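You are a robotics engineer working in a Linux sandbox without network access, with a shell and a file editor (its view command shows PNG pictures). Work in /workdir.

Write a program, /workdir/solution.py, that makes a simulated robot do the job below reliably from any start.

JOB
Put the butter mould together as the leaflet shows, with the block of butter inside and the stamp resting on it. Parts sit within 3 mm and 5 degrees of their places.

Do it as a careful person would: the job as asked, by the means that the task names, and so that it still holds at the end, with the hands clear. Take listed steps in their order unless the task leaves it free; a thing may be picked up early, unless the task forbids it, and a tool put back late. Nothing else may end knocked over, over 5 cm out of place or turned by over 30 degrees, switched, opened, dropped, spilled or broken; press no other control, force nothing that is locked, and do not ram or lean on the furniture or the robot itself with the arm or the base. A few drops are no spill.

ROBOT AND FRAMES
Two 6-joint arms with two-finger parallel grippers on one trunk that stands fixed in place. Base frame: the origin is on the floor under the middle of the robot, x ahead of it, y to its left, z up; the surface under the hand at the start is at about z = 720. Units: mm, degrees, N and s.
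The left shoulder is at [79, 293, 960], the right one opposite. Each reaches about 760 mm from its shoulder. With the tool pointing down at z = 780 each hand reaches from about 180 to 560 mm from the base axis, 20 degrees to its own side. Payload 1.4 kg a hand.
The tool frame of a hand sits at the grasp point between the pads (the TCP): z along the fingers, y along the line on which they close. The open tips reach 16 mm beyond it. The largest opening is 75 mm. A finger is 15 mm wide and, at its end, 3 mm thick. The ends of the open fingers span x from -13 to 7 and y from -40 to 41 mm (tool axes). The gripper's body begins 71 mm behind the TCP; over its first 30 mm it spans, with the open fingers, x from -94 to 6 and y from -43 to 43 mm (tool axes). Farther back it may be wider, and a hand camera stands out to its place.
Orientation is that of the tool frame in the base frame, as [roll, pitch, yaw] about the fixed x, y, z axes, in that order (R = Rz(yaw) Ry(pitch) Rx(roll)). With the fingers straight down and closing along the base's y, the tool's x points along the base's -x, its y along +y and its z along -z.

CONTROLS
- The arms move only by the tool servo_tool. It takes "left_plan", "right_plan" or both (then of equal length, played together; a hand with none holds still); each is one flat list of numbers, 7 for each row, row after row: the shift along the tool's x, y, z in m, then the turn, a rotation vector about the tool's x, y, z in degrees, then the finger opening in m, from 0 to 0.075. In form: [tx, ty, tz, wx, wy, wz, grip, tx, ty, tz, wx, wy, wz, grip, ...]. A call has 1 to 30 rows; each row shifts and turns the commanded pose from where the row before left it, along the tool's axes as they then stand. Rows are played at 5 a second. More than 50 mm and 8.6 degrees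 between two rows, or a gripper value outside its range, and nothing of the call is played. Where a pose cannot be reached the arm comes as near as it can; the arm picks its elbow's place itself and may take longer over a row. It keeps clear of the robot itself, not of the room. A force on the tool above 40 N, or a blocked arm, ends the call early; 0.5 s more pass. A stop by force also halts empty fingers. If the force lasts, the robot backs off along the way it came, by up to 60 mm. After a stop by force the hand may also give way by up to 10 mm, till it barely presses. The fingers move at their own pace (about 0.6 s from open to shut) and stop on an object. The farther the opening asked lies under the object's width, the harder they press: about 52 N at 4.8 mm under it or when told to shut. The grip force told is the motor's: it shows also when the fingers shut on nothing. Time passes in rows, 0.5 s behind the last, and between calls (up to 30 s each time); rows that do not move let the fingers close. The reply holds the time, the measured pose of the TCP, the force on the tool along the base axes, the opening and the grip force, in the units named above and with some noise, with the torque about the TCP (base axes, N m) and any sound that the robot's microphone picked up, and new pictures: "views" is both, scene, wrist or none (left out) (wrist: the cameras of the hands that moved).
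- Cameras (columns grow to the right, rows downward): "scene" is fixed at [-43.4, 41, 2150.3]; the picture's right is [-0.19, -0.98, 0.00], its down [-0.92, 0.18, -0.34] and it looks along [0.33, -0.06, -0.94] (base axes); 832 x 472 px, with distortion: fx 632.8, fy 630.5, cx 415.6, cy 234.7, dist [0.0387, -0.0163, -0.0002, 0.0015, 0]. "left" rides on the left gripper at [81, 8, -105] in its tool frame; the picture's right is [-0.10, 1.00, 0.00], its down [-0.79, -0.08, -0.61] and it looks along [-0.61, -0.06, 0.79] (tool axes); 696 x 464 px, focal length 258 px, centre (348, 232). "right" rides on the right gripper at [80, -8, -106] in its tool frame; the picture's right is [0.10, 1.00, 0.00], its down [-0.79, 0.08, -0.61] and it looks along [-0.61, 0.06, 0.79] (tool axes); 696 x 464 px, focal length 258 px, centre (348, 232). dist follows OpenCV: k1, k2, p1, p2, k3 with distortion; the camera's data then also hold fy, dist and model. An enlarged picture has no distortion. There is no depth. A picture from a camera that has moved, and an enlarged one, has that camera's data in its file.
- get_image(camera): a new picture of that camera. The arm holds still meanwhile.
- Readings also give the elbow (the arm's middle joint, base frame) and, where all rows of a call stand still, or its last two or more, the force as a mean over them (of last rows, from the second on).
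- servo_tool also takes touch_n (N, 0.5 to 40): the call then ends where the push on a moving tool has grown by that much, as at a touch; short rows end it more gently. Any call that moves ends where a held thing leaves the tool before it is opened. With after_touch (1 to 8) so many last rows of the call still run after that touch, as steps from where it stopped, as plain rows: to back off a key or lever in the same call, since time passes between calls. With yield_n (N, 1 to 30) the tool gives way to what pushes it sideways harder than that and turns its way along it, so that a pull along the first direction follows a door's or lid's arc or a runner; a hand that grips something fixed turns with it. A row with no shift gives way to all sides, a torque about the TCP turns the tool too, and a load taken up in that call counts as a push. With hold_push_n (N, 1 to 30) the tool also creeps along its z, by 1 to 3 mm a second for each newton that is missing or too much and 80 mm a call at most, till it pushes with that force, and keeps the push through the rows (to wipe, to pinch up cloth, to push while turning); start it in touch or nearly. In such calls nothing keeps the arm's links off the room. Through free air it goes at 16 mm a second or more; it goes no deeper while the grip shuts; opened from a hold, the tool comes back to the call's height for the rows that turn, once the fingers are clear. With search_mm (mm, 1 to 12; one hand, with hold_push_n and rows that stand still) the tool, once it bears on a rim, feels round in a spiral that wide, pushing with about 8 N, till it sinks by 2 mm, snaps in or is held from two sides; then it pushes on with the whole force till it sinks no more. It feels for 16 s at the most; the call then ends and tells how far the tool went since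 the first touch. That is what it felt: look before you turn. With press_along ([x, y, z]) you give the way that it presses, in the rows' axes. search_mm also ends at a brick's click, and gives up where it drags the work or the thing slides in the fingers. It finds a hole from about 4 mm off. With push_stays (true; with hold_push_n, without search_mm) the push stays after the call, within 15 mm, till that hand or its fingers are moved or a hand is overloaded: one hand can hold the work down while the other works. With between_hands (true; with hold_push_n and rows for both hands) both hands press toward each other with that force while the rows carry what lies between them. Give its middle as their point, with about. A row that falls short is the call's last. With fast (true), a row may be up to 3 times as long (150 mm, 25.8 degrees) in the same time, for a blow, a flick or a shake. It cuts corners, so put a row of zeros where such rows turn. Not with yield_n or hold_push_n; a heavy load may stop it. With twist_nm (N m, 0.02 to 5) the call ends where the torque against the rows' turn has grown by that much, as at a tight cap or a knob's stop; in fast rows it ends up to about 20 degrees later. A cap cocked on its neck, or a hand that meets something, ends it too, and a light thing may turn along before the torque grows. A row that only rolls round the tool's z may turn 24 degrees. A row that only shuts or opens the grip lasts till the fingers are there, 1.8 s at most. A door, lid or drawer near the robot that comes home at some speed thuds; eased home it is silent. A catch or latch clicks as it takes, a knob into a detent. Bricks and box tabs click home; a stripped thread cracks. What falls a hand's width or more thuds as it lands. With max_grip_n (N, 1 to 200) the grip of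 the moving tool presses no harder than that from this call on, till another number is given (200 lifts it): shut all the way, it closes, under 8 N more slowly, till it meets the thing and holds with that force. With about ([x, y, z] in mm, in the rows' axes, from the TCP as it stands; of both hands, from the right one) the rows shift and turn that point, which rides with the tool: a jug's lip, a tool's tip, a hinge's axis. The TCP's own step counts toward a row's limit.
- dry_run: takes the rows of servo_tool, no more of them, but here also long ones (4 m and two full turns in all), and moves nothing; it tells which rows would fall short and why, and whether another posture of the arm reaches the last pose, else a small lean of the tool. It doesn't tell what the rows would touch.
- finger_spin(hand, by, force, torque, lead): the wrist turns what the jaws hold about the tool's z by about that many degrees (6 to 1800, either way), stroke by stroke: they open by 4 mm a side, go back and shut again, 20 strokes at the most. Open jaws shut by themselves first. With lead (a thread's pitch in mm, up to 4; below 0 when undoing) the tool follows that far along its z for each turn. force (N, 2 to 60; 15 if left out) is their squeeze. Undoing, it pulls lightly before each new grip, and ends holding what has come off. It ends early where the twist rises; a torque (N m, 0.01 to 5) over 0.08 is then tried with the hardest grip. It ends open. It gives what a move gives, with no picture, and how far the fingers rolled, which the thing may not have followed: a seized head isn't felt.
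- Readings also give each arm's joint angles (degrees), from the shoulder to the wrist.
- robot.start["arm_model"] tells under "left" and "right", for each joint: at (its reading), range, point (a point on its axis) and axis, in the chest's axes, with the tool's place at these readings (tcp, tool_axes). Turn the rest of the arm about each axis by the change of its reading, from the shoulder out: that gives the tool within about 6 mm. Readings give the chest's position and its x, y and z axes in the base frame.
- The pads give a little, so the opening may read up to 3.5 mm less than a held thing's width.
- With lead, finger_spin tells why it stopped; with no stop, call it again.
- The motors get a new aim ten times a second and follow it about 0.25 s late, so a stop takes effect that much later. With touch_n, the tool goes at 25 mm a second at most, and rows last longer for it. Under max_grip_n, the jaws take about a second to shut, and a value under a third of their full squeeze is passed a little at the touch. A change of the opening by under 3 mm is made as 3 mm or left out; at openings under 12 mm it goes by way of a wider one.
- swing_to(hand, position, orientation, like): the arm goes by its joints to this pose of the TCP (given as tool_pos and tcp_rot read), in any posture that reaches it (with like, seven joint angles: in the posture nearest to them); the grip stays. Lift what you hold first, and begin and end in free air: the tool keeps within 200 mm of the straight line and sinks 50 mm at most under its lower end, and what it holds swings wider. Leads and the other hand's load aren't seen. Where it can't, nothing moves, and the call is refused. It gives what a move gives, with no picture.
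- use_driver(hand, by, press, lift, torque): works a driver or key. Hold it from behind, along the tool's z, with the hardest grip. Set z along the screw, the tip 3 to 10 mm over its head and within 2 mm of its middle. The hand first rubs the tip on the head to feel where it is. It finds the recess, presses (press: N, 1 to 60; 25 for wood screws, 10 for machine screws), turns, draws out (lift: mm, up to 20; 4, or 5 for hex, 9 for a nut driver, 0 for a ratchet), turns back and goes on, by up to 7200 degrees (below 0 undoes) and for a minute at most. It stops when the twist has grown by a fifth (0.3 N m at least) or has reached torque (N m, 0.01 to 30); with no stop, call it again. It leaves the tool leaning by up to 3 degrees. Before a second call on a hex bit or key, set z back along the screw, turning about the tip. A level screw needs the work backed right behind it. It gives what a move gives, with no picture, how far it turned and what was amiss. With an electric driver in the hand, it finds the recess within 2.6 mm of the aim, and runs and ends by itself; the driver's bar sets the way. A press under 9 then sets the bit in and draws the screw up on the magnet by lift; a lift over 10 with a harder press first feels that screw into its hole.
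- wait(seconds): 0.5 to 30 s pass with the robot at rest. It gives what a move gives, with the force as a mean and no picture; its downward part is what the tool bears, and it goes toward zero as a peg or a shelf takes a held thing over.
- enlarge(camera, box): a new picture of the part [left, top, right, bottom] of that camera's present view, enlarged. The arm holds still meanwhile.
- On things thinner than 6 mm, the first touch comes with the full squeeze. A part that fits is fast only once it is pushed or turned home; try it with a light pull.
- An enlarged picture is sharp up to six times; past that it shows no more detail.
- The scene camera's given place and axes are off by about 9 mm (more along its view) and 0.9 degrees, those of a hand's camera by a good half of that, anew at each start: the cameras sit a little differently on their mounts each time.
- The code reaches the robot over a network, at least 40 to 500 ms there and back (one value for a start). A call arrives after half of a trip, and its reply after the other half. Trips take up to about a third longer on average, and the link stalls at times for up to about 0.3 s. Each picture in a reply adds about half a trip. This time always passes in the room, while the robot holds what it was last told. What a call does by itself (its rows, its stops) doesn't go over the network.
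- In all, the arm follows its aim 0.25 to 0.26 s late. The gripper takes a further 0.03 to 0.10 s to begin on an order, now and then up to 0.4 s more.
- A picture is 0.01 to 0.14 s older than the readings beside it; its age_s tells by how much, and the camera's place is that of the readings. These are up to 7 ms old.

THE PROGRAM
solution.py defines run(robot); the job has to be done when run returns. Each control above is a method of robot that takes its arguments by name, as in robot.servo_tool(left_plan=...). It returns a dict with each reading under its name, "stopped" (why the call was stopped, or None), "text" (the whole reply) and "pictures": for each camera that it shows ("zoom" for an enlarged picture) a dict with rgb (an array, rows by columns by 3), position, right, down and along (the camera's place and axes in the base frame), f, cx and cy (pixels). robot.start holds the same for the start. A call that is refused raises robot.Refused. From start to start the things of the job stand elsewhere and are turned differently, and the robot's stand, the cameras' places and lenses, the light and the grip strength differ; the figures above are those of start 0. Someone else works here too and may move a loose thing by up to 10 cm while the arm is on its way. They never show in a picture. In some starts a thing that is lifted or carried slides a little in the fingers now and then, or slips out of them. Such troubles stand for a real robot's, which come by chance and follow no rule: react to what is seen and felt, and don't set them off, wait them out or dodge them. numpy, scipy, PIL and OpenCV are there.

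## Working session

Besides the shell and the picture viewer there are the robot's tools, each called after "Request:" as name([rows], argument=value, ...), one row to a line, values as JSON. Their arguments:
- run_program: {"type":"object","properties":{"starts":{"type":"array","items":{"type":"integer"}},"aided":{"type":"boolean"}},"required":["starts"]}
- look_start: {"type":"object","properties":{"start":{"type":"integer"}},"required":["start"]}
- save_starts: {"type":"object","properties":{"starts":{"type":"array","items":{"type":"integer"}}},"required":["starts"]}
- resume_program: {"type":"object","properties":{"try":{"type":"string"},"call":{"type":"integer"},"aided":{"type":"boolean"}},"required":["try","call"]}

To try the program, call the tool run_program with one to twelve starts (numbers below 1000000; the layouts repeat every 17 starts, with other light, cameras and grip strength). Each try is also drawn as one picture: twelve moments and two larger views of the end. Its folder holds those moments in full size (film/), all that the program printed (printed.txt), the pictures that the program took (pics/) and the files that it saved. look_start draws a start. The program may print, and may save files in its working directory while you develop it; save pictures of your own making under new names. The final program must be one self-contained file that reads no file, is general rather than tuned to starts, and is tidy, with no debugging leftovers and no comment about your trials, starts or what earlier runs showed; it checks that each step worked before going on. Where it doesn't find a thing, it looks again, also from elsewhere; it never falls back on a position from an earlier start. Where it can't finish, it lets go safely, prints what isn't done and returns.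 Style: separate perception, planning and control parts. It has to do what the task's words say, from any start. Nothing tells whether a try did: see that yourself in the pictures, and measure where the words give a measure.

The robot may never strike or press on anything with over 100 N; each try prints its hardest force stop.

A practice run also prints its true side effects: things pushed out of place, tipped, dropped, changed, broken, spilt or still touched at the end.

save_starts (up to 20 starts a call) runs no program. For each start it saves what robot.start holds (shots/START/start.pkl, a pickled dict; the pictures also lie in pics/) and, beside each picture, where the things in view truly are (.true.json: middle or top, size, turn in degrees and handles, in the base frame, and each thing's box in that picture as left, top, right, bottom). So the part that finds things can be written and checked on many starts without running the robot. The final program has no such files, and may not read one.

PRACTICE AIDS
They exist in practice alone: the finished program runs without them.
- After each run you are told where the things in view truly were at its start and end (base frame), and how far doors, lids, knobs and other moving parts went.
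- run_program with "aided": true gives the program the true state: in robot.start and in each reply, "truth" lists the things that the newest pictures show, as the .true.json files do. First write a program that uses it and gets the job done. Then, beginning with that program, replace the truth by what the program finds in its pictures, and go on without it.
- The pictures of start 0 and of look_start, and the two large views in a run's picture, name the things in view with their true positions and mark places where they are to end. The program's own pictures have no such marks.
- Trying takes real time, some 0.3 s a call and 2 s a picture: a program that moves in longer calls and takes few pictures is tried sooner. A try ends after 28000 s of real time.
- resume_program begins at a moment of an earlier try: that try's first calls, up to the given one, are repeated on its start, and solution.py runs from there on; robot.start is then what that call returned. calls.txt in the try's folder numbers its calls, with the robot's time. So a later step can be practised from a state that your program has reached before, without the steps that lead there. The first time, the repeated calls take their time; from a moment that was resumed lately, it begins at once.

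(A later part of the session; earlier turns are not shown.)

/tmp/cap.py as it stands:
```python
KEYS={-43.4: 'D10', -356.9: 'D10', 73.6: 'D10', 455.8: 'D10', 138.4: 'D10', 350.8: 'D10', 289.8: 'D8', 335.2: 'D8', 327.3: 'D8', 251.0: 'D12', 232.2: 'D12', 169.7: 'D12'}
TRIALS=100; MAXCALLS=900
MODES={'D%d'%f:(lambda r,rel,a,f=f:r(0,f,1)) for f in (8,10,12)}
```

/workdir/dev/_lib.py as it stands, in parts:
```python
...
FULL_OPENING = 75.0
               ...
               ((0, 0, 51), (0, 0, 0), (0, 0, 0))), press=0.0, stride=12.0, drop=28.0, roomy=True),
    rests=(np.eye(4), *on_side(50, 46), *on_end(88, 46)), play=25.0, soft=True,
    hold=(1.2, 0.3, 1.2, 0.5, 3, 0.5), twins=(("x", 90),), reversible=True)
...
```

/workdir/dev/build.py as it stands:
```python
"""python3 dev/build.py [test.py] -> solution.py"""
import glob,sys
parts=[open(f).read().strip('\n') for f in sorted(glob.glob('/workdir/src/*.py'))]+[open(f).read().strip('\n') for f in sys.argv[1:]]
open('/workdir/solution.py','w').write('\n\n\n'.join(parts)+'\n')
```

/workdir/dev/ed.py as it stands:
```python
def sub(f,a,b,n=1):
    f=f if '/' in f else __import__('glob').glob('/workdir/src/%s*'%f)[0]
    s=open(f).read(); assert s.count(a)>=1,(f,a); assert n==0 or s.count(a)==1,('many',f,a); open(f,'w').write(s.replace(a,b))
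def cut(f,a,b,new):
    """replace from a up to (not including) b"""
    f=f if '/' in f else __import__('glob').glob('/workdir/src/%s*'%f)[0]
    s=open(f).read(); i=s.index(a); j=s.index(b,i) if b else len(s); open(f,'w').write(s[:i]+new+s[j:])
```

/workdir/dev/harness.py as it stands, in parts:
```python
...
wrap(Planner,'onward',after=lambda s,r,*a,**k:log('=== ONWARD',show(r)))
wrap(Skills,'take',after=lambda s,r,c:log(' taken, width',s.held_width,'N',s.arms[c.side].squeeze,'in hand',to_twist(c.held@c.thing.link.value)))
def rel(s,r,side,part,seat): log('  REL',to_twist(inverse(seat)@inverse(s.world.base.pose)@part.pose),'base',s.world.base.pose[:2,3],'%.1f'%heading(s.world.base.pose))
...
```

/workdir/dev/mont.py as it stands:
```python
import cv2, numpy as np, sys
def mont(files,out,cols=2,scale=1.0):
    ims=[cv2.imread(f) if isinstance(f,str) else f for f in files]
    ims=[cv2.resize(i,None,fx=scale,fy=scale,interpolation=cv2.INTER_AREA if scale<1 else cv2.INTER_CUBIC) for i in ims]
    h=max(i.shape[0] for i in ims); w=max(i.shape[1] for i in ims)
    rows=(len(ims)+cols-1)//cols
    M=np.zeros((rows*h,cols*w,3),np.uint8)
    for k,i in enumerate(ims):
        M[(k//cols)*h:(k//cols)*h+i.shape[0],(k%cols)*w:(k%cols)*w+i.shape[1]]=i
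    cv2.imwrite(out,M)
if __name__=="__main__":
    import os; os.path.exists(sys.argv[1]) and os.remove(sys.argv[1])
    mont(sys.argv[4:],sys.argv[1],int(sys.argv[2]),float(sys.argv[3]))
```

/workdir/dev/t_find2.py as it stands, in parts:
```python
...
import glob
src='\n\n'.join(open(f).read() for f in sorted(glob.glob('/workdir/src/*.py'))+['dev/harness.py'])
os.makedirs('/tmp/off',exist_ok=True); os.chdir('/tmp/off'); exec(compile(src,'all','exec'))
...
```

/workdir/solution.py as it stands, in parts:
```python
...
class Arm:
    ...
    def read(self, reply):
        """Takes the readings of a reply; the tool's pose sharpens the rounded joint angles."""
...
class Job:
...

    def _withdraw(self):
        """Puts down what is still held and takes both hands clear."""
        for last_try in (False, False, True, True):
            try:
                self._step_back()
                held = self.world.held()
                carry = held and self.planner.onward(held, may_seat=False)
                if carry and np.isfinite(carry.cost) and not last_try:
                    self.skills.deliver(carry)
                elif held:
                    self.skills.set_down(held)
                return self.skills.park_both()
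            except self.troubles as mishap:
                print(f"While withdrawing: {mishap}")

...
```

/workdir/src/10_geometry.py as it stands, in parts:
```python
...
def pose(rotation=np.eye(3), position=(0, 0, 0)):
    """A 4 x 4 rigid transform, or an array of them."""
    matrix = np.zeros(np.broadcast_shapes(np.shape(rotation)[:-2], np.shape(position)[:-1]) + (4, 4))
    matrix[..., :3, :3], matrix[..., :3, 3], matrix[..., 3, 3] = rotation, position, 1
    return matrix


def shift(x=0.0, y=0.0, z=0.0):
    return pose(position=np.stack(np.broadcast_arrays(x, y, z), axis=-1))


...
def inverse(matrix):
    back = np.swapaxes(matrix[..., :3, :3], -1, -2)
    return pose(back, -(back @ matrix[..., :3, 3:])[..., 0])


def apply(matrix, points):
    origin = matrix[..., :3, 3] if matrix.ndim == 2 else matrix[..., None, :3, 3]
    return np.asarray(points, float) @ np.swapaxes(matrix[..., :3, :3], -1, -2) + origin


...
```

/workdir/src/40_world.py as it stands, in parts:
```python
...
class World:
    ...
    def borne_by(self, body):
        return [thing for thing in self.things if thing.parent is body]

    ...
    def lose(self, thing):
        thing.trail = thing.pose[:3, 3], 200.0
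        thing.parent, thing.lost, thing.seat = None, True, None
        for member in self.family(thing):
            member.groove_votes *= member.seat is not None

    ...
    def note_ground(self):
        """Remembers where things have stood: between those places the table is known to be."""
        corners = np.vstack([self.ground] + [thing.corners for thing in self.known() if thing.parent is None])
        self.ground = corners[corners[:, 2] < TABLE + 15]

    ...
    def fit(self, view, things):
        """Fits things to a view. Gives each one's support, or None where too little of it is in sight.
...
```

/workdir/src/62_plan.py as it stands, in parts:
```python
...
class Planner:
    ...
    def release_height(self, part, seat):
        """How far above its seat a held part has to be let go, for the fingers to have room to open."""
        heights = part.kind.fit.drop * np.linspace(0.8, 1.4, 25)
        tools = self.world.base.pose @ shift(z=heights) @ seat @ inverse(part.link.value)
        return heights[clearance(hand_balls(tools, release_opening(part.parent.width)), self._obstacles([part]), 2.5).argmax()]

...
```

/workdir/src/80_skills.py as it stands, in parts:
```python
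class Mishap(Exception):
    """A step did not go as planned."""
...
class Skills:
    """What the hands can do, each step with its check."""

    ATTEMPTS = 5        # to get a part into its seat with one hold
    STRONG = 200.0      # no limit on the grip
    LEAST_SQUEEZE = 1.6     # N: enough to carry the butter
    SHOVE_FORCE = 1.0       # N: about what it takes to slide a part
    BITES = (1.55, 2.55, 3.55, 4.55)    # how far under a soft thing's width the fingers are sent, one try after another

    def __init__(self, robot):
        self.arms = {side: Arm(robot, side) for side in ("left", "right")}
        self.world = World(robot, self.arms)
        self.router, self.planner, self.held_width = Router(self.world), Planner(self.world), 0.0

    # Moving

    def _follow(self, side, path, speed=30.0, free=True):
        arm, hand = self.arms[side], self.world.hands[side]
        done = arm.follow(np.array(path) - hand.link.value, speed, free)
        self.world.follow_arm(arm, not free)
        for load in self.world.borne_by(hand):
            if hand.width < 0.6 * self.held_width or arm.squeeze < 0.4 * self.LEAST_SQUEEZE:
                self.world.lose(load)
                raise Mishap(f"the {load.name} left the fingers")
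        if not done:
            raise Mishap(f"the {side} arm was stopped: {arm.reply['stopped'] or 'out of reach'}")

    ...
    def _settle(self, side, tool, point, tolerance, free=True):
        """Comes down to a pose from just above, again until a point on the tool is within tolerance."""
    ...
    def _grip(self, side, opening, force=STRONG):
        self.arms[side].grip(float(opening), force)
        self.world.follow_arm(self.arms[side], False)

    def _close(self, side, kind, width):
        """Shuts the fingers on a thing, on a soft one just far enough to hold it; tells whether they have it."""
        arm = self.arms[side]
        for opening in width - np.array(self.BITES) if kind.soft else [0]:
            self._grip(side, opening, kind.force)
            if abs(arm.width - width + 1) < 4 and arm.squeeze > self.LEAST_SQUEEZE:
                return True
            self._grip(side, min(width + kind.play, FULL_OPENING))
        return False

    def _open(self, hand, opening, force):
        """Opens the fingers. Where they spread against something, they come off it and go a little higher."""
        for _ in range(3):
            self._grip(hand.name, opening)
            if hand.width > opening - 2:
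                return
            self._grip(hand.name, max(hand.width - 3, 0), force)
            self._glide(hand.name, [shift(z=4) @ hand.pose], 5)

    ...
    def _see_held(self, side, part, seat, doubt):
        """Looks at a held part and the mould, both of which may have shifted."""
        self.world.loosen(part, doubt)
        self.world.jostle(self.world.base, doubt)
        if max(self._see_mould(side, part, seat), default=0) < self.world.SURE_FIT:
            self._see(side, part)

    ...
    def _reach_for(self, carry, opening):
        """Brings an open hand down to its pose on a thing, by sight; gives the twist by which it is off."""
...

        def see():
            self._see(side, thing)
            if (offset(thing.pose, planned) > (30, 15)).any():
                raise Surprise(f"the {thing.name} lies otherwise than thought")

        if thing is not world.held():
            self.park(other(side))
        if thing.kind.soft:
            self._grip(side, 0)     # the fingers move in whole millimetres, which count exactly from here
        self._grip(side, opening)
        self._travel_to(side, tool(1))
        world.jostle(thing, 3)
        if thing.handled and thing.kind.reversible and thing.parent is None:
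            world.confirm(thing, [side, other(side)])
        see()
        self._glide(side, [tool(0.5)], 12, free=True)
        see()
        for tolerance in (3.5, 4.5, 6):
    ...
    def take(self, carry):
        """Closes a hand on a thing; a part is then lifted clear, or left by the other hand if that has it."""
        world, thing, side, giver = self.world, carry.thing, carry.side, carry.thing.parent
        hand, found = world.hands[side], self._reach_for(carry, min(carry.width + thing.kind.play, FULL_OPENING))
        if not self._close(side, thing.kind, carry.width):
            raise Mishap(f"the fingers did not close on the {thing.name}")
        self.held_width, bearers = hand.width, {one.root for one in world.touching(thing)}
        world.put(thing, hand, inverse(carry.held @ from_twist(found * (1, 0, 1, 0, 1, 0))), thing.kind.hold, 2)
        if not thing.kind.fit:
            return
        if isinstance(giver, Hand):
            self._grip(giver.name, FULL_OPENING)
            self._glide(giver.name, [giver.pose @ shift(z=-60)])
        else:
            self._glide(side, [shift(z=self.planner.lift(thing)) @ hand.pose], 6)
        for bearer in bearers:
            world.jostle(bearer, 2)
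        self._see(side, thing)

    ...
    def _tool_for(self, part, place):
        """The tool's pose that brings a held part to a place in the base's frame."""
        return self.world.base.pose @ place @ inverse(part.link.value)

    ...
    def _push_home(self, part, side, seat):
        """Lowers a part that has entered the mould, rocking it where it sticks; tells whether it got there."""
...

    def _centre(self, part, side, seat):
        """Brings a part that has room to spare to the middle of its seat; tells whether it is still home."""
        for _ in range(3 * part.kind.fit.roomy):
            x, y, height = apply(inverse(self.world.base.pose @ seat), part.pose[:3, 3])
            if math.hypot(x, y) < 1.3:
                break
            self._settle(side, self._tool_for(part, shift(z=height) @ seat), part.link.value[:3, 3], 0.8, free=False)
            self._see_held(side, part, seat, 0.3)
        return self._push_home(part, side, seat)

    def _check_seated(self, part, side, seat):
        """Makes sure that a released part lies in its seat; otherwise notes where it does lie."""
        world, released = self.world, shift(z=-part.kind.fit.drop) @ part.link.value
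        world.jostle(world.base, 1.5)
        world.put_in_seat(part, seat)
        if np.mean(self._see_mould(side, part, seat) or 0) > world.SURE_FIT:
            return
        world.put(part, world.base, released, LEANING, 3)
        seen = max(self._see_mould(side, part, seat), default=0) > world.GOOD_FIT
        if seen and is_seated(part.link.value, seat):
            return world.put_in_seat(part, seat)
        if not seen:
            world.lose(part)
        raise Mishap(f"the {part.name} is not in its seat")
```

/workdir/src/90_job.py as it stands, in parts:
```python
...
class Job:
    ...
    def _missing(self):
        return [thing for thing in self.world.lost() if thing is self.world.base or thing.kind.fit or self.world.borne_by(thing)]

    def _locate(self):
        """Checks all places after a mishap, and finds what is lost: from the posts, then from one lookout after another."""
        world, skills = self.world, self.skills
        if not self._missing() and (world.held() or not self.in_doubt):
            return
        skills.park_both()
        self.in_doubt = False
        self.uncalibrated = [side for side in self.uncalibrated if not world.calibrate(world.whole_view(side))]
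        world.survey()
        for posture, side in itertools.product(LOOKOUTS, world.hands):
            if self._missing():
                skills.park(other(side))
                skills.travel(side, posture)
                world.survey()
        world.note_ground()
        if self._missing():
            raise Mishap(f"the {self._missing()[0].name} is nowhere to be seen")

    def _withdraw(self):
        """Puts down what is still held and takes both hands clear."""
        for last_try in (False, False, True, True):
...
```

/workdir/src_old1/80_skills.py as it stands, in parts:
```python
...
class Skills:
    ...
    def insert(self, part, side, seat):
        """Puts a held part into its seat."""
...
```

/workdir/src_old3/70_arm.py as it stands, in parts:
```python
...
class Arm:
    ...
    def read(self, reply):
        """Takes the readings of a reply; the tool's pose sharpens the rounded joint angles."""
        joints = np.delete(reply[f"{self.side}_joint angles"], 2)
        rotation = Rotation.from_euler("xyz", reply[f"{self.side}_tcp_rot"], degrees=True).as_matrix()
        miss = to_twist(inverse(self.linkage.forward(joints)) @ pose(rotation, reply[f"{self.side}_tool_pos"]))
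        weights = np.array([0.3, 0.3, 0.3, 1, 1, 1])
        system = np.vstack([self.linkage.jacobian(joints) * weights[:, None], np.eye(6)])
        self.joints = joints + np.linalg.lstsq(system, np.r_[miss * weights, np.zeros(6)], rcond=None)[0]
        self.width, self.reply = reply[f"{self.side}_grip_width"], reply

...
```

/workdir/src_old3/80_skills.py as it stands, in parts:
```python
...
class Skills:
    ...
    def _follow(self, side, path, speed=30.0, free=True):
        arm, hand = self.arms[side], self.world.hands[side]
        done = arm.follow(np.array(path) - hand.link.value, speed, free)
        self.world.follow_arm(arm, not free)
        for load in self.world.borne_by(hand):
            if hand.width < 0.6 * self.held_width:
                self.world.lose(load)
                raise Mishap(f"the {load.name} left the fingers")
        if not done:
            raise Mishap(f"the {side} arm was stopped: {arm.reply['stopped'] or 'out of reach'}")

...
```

```bash
cd /workdir && grep -H -B8 -A3 "stamp left" runs/039_*/log.txt | cut -c1-210 | grep -v grooves | head -70
```

```text
runs/039_start103/log.txt-[267 496s] === PLAN stamp right cost 0.4 [ -1.3  -4.7  52.6  13.1 -17.   74.2] SEAT [0. 0.]
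runs/039_start103/log.txt-[270 505s]    look 125 r St=0.74 
runs/039_start103/log.txt-[272 508s]    look 126 r St=0.76 
runs/039_start103/log.txt-[275 514s]    look 127 r St=0.81 
runs/039_start103/log.txt-[279 520s]    look 128 r St=0.76 
runs/039_start103/log.txt-[279 520s]  taken, width 28.8 N 50.9 in hand [ 0.8  2.5  1.5  0.6 -0.1 -0.2]
runs/039_start103/log.txt-[279 520s]  > deliver
runs/039_start103/log.txt-[280 523s] STOP servo_tool stopped in row 6 (right hand): the held thing left the tool; the commanded pose is now the measured one []
runs/039_start103/log.txt:[280 523s] MISHAP the stamp left the fingers in travel
runs/039_start103/log.txt-[280 523s]  > rise
runs/039_start103/log.txt-[280 523s]  > rise
runs/039_start103/log.txt-[287 532s]    look 129 s B=0.91 LR=0.95 S=1.00 S=0.99 SR=0.97 E=0.85 E=1.00 H=0.97 Lf=0.96 Bu=1.00 Sl=0.91 
--
runs/039_start104/log.txt-[391 827s]    look 143 r St=0.90 
runs/039_start104/log.txt-[396 836s]    look 144 r St=0.84 
runs/039_start104/log.txt-[400 842s]    look 145 r St=0.93 
runs/039_start104/log.txt-[400 842s]  taken, width 28.8 N 51.5 in hand [ 1.7 -0.1  1.1 -0.   0.3 -0.6]
runs/039_start104/log.txt-[400 842s]  > deliver
runs/039_start104/log.txt-[403 851s]    look 146 r St=0.91 
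runs/039_start104/log.txt-[404 855s]  > let_go
runs/039_start104/log.txt-[408 861s]    look 147 r St=0.97 
runs/039_start104/log.txt:[408 861s] === PLAN stamp left cost 5.8 [ -3.3   5.8  48.4 -31.3 -54.2 -54.2] SEAT [0. 0.]
runs/039_start104/log.txt-[413 877s]    look 148 l St=0.73 
runs/039_start104/log.txt-[415 879s]    look 149 l St=0.75 
runs/039_start104/log.txt-[418 884s]    look 150 l St=0.63 
--
runs/039_start110/log.txt-[367 802s] === PLAN stamp right cost 0.2 [   3.5    2.    53.4  -13.1   -3.5 -149.5] SEAT [0. 0.]
runs/039_start110/log.txt-[370 811s]    look 147 r St=0.92 
runs/039_start110/log.txt-[372 813s]    look 148 r St=0.92 
runs/039_start110/log.txt-[377 822s]    look 149 r St=0.93 
runs/039_start110/log.txt-[381 828s]    look 150 r St=0.95 
runs/039_start110/log.txt-[381 828s]  taken, width 28.8 N 52.7 in hand [-1.3 -0.8  0.8  0.1  0.2 -0.2]
runs/039_start110/log.txt-[381 828s]  > deliver
runs/039_start110/log.txt-[382 831s] STOP servo_tool stopped in row 5 (right hand): the held thing left the tool; the commanded pose is now the measured one []
runs/039_start110/log.txt:[382 831s] MISHAP the stamp left the fingers in travel
runs/039_start110/log.txt-[382 831s]  > rise
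runs/039_start110/log.txt-[382 831s]  > rise
runs/039_start110/log.txt-[389 839s]    look 151 s B=0.94 LR=0.85 S=0.88 S=0.92 SR=0.90 E=0.96 E=0.94 H=0.93 Lf=1.00 Bu=1.00 Sl=0.88 
--
runs/039_start115/log.txt-[479 966s] === PLAN stamp right cost 0.0 [-2.9 -0.8 54.   0.   0.  15. ] SEAT [0. 0.]
runs/039_start115/log.txt-[482 972s]    look 179 r St=0.98 
runs/039_start115/log.txt-[484 974s]    look 180 r St=0.94 
runs/039_start115/log.txt-[487 979s]    look 181 r St=0.90 
runs/039_start115/log.txt-[491 985s]    look 182 r St=0.91 
runs/039_start115/log.txt-[491 985s]  taken, width 28.6 N 51.2 in hand [ 1.   0.6  0.4  0.2  0.3 -0.4]
runs/039_start115/log.txt-[491 985s]  > deliver
runs/039_start115/log.txt-[492 987s] STOP servo_tool stopped in row 4 (right hand): the held thing left the tool; the commanded pose is now the measured one []
runs/039_start115/log.txt:[492 987s] MISHAP the stamp left the fingers in travel
runs/039_start115/log.txt-[492 987s]  > rise
runs/039_start115/log.txt-[492 987s]  > rise
runs/039_start115/log.txt-[498 992s]    look 183 s B=0.80 LR=0.92 S=0.97 S=0.87 SR=0.93 E=0.99 E=0.99 H=0.91 Lf=0.98 Bu=0.76 Sl=0.97 
```

```bash
cd /workdir && grep -H -E "TEST DROP|left the fingers" runs/03[0-9]_*/log.txt runs/044_*/log.txt runs/02[2-9]_*/log.txt | awk -F: '{print $1, $2}' | sed -e 's/runs.//' -e 's/.log.txt//' | awk '/TEST DROP/{t=1;next} {if(!t)print; t=0}'; ls runs/039_start115/pics | tail -5; ls runs/039_start115 | grep -v ov_ | head -50
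```

```text
037_start45 [577 1049s] MISHAP the stamp left the fingers in travel
037_start48 [83 178s] MISHAP the side board left the fingers in travel
039_start103 [280 523s] MISHAP the stamp left the fingers in travel
039_start106 [358 611s] MISHAP the butter left the fingers in let_go
039_start110 [382 831s] MISHAP the stamp left the fingers in travel
039_start115 [492 987s] MISHAP the stamp left the fingers in travel
044_start120 [114 200s] MISHAP the side board left the fingers in travel
044_start121 [189 434s] MISHAP the side board left the fingers in travel
044_start121 [664 1506s] MISHAP the butter left the fingers in travel
044_start121 [753 1676s] MISHAP the stamp left the fingers in travel
044_start122 [438 847s] MISHAP the stamp left the fingers in take
044_start126 [362 723s] MISHAP the butter left the fingers in travel
044_start126 [465 909s] MISHAP the butter left the fingers in travel
044_start129 [321 536s] MISHAP the butter left the fingers in _centre
044_start131 [306 582s] MISHAP the end board left the fingers in deliver
044_start131 [331 638s] MISHAP the end board left the fingers in travel
022_start10 [303 603s] MISHAP the butter left the fingers in rise
022_start4 [235 461s] MISHAP the hoop left the fingers in travel
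022_start9 [45 109s] MISHAP the side board left the fingers in travel
023_start1 [36 65s] MISHAP the side board left the fingers in travel
023_start10 [252 480s] MISHAP the butter left the fingers in travel
023_start11 [79 245s] MISHAP the side board left the fingers in travel
023_start11 [187 500s] MISHAP the side board left the fingers in rise
023_start3 [241 432s] MISHAP the hoop left the fingers in travel
023_start3 [273 490s] MISHAP the hoop left the fingers in travel
023_start3 [345 621s] MISHAP the butter left the fingers in travel
023_start3 [423 748s] MISHAP the stamp left the fingers in travel
599_zoom.png
600_zoom.json
600_zoom.png
601_zoom.json
601_zoom.png
calls.txt
film
film.png
find_498.pkl
fit_015.pkl
fit_016.pkl
log.txt
moves.pkl
pics
printed.txt
solution.py
state_000.pkl
state_043.pkl
state_107.pkl
state_167.pkl
state_252.pkl
state_355.pkl
state_389.pkl
state_426.pkl
state_479.pkl
state_492.pkl
state_546.pkl
```

```bash
cd /workdir && ls runs/039_start115/pics | awk -F_ '$1>=480 && $1<=560' | grep png | tr '\n' ' '; sed -n '485,494p' runs/039_start115/calls.txt | cut -c1-260; grep -n -A30 "479 966s" runs/039_start115/log.txt | cut -c1-200 | head -70
```

```text
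482_zoom.png 485_zoom.png 487_zoom.png 488_zoom.png 492_zoom.png 493_zoom.png 504_zoom.png 505_zoom.png 507_zoom.png 508_zoom.png 512_zoom.png 513_zoom.png 515_zoom.png 516_zoom.png 518_zoom.png 519_zoom.png 521_zoom.png 522_zoom.png 526_zoom.png 527_zoom.png 530_zoom.png 532_zoom.png 535_zoom.png 540_zoom.png 545_scene.png 546_left.png 547_right.png 548_zoom.png 549_zoom.png 550_zoom.png 553_zoom.png 555_zoom.png 558_zoom.png 485 977.0 s servo_tool
486 979.1 s servo_tool
487 979.4 s enlarge
488 981.1 s servo_tool
489 982.4 s servo_tool
490 984.7 s servo_tool
491 985.0 s enlarge
492 986.9 s servo_tool
493 988.2 s servo_tool
494 991.1 s servo_tool
351:[479 966s]    look 178 r B=0.95 S=0.93 S=0.95 E=0.91 E=0.59 H=0.94 Bu=0.69 
352:[479 966s]   REL [ 0.1 -0.  -0.1  0.  -0.  -0.3] base [ 461.5 -137.2] 92.2
353:[479 966s]  SEATED butter
354:[479 966s] === PLAN stamp right cost 0.0 [-2.9 -0.8 54.   0.   0.  15. ] SEAT [0. 0.]
355-[482 972s]    look 179 r St=0.98 
356-[484 974s]    look 180 r St=0.94 
357-[487 979s]    look 181 r St=0.90 
358-[491 985s]    look 182 r St=0.91 
359-[491 985s]  taken, width 28.6 N 51.2 in hand [ 1.   0.6  0.4  0.2  0.3 -0.4]
360-[491 985s]  > deliver
361-[492 987s] STOP servo_tool stopped in row 4 (right hand): the held thing left the tool; the commanded pose is now the measured one []
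362-[492 987s] MISHAP the stamp left the fingers in travel
363-[492 987s]  > rise
364-[492 987s]  > rise
365-[498 992s]    look 183 s B=0.80 LR=0.92 S=0.97 S=0.87 SR=0.93 E=0.99 E=0.99 H=0.91 Lf=0.98 Bu=0.76 Sl=0.97 
366-[498 992s]    look 184 l B=0.77 LR=0.91 S=0.96 S=0.98 SR=0.92 E=0.77 E=0.82 H=0.95 Lf=0.77 Bu=1.00 Sl=0.98 
367-[498 992s]    look 185 r B=0.89 LR=0.94 S=0.93 S=0.98 SR=0.95 E=0.94 E=0.98 H=0.99 Lf=0.93 Bu=1.00 Sl=1.00 
368-[501 992s]    look 186 s St=0.75 
369-[501 992s]    look 187 l St=0.76 
370-[501 992s]    look 188 r St=0.91 
371-[501 992s]    look 189 s St=0.97 
372-[501 992s]    look 190 l St=0.70 
373-[501 992s]    look 191 r St=0.71 
374-[501 992s]  find stamp True [ 397.7 -394.3  720.3] -148 tilt 0 
375-[501 992s]      ratings Ts90
376-[501 992s]  survey 194 lost []
377-[501 992s] === PLAN stamp right cost 0.0 [   2.9    0.8   54.    -0.    -0.  -165. ] SEAT [0. 0.]
378-[504 1004s]    look 195 r St=0.98 
379-[506 1006s]    look 196 r St=0.94 
380-[509 1011s]    look 197 r St=0.93 
381-[513 1017s]    look 198 r St=0.89 
382-[513 1017s]  taken, width 28.6 N 51.4 in hand [-1.2 -0.2  0.6 -0.  -0.4  0.3]
383-[513 1017s]  > deliver
384-[516 1026s]    look 199 l B=0.77 S=1.00 S=0.98 E=0.97 E=0.96 H=0.97 Bu=1.00 St=0.70 
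```

```bash
cd /workdir && python3 dev/mont.py /tmp/m.png 3 0.7 runs/039_start115/pics/530_zoom.png runs/039_start115/pics/532_zoom.png runs/039_start115/pics/535_zoom.png runs/039_start115/pics/540_zoom.png runs/039_start115/pics/549_zoom.png runs/039_start115/ov_199.jpg
```

```text
(no output)
```

View /tmp/m.png

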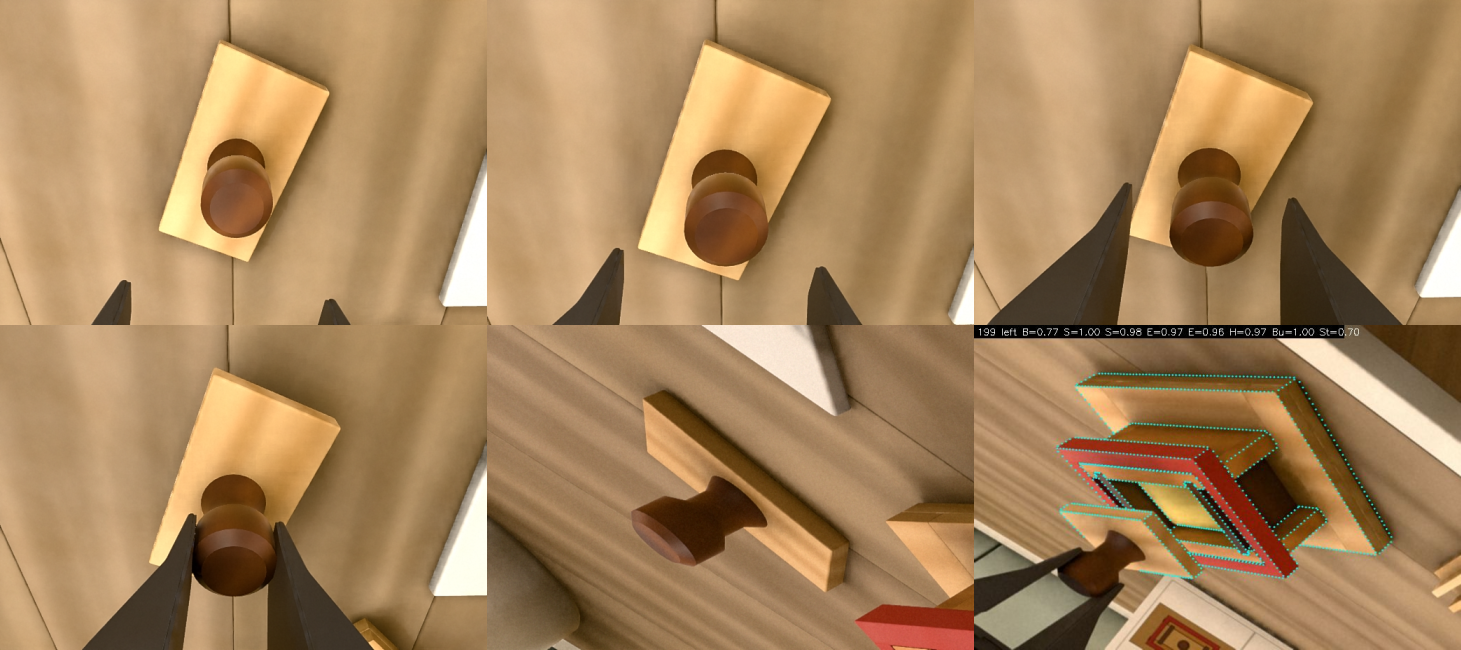

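```bash
cd /workdir && grep -n "soft\|squeeze" src/*.py | grep -v "^src/80" ; python3 - <<'E'
import sys; sys.path.insert(0,'dev')
from ed import *
sub('26',"play=25.0, soft=True,","play=25.0, force=8.0, soft=True,")
sub('80',"""    STRONG = 200.0      # no limit on the grip
    LEAST_SQUEEZE = 1.6     # N: enough to carry the butter
    SHOVE_FORCE = 1.0       # N: about what it takes to slide a part
    BITES = (1.55, 2.55, 3.55, 4.55)    # how far under a soft thing's width the fingers are sent, one try after another
""","""    STRONG = 200.0      # no limit on the grip
    SHOVE_FORCE = 1.0   # about what it takes to slide a part
""")
sub('80',"if hand.width < 0.6 * self.held_width or arm.squeeze < 0.4 * self.LEAST_SQUEEZE:","if hand.width < 0.6 * self.held_width:")
cut('80',"    def _close(self","    def _open(self","")
sub('80',"""        if thing.kind.soft:
            self._grip(side, 0)     # the fingers move in whole millimetres, which count exactly from here
""","")
sub('80',"""        hand, found = world.hands[side], self._reach_for(carry, min(carry.width + thing.kind.play, FULL_OPENING))
        if not self._close(side, thing.kind, carry.width):
            raise""","""        hand, opening = world.hands[side], min(carry.width + thing.kind.play, FULL_OPENING)
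        found = self._reach_for(carry, opening)
        self._grip(side, 0, thing.kind.force)
        if not -5 < hand.width - carry.width < 3:
            self._grip(side, opening)
            raise""")
cut('80',"    def _centre(self","    def _check_seated",'''    def _centre(self, part, side, seat):
        """Brings a part that has room to spare over the middle of its seat; tells whether it may be let go there."""
        last = self.planner.release_height(part, seat)
        for _ in range(3 * part.kind.fit.roomy):
            x, y, height = apply(inverse(self.world.base.pose @ seat), part.pose[:3, 3])
            if math.hypot(x, y) < 1.3 and height > last - 5:
                break
            self._settle(side, self._tool_for(part, shift(z=max(height, last)) @ seat), part.link.value[:3, 3], 0.8, free=False)
            self._see_held(side, part, seat, 0.3)
        return self._push_home(part, side, seat)

''')
E
grep -h -B3 -A1 "> let_go" runs/039_*/log.txt runs/044_*/log.txt | grep -A0 "REL" | awk '{print}' | python3 -c "
import sys,re
for l in sys.stdin:
    v=[float(x) for x in re.findall(r'-?\d+\.?\d*',l.split('REL')[1].split('base')[0])]
    if 12<v[2]<45: print(v)
"
```

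```text
src/20_shape.py:20:    def squeezed(self, axis, width):
src/26_parts.py:71:    force: float = 200.0            # the most that they may squeeze it
src/26_parts.py:72:    soft: bool = False              # whether it gives in the grip
src/26_parts.py:171:    rests=(np.eye(4), *on_side(50, 46), *on_end(88, 46)), play=25.0, soft=True,
src/40_world.py:167:        if thing.kind.soft and isinstance(parent, Hand):
src/40_world.py:168:            thing.shape = thing.shape.squeezed(np.abs(place[1, :3]).argmax(), parent.width)
src/70_arm.py:57:        self.width, self.squeeze, self.reply = reply[f"{self.side}_grip_width"], reply[f"{self.side}_grasp_force"], replyTraceback (most recent call last):
  File "<string>", line 4, in <module>
    v=[float(x) for x in re.findall(r'-?\d+\.?\d*',l.split('REL')[1].split('base')[0])]
                                                   ~~~~~~~~~~~~~~^^^
IndexError: list index out of range
```

```bash
cd /workdir && python3 - <<'E'
import sys; sys.path.insert(0,'dev')
from ed import *
sub('70','''self.width, self.squeeze, self.reply = reply[f"{self.side}_grip_width"], reply[f"{self.side}_grasp_force"], reply''','''self.width, self.reply = reply[f"{self.side}_grip_width"], reply''')
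sub('dev/harness.py',"s.arms[c.side].squeeze","s.arms[c.side].reply[c.side+'_grasp_force']")
sub('90','''        world.note_ground()
        if self._missing():
            raise Mishap(f"the {self._missing()[0].name} is nowhere to be seen")
''','''        world.note_ground()
        for thing in self._missing()[:1]:
            for member in world.borne_by(thing)[-1:]:   # it may look different because this has come out of it
                world.lose(member)
            raise Mishap(f"the {thing.name} is nowhere to be seen")
''')
E
grep -h -B3 "> let_go" runs/039_*/log.txt runs/044_*/log.txt | grep "REL" | python3 -c "
import sys,re
for l in sys.stdin:
    v=[float(x) for x in re.findall(r'-?\d+\.?\d*',l.split('REL')[1].split('base')[0])]
    if 12<v[2]<45: print(v)
"
```

```text
[0.4, 0.1, 28.6, 0.1, -0.0, 0.5]
[0.2, -0.5, 30.9, 0.2, 0.0, -0.0]
[-0.6, 1.1, 33.0, 0.1, -0.5, -0.5]
[-0.5, 0.6, 33.4, -0.2, 0.3, 0.0]
[2.0, -0.7, 27.5, -0.1, -1.9, 0.2]
[-0.6, -0.2, 28.9, 0.1, -0.2, 0.4]
[-0.9, -0.4, 31.9, 0.1, 0.1, 0.1]
[0.7, -1.1, 29.0, -0.3, -0.0, -0.1]
[-0.0, -0.1, 31.9, -0.6, 0.0, 0.4]
[0.8, 2.4, 29.4, 0.4, -1.3, -0.1]
[-0.6, -0.1, 24.7, 0.4, -0.6, 0.1]
```

```bash
cd /workdir && python3 - <<'E'
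import sys; sys.path.insert(0,'dev')
from ed import *
cut('90',"        for thing in self._missing()[:1]:","\n    def _withdraw",'''        if world.base.lost and world.borne_by(world.base):
            world.lose(world.borne_by(world.base)[-1])      # the mould looks different if its last part has come out
        if self._missing():
            raise Mishap(f"the {self._missing()[0].name} is nowhere to be seen")
''')
E
printf 'MAXCALLS=800\n' > /tmp/cap.py; python3 dev/build.py dev/harness.py /tmp/cap.py; python3 -m pyflakes solution.py 2>&1 | head; python3 -c "import ast;ast.parse(open('solution.py').read())"
```

```text
python3.13: No module named pyflakes
```

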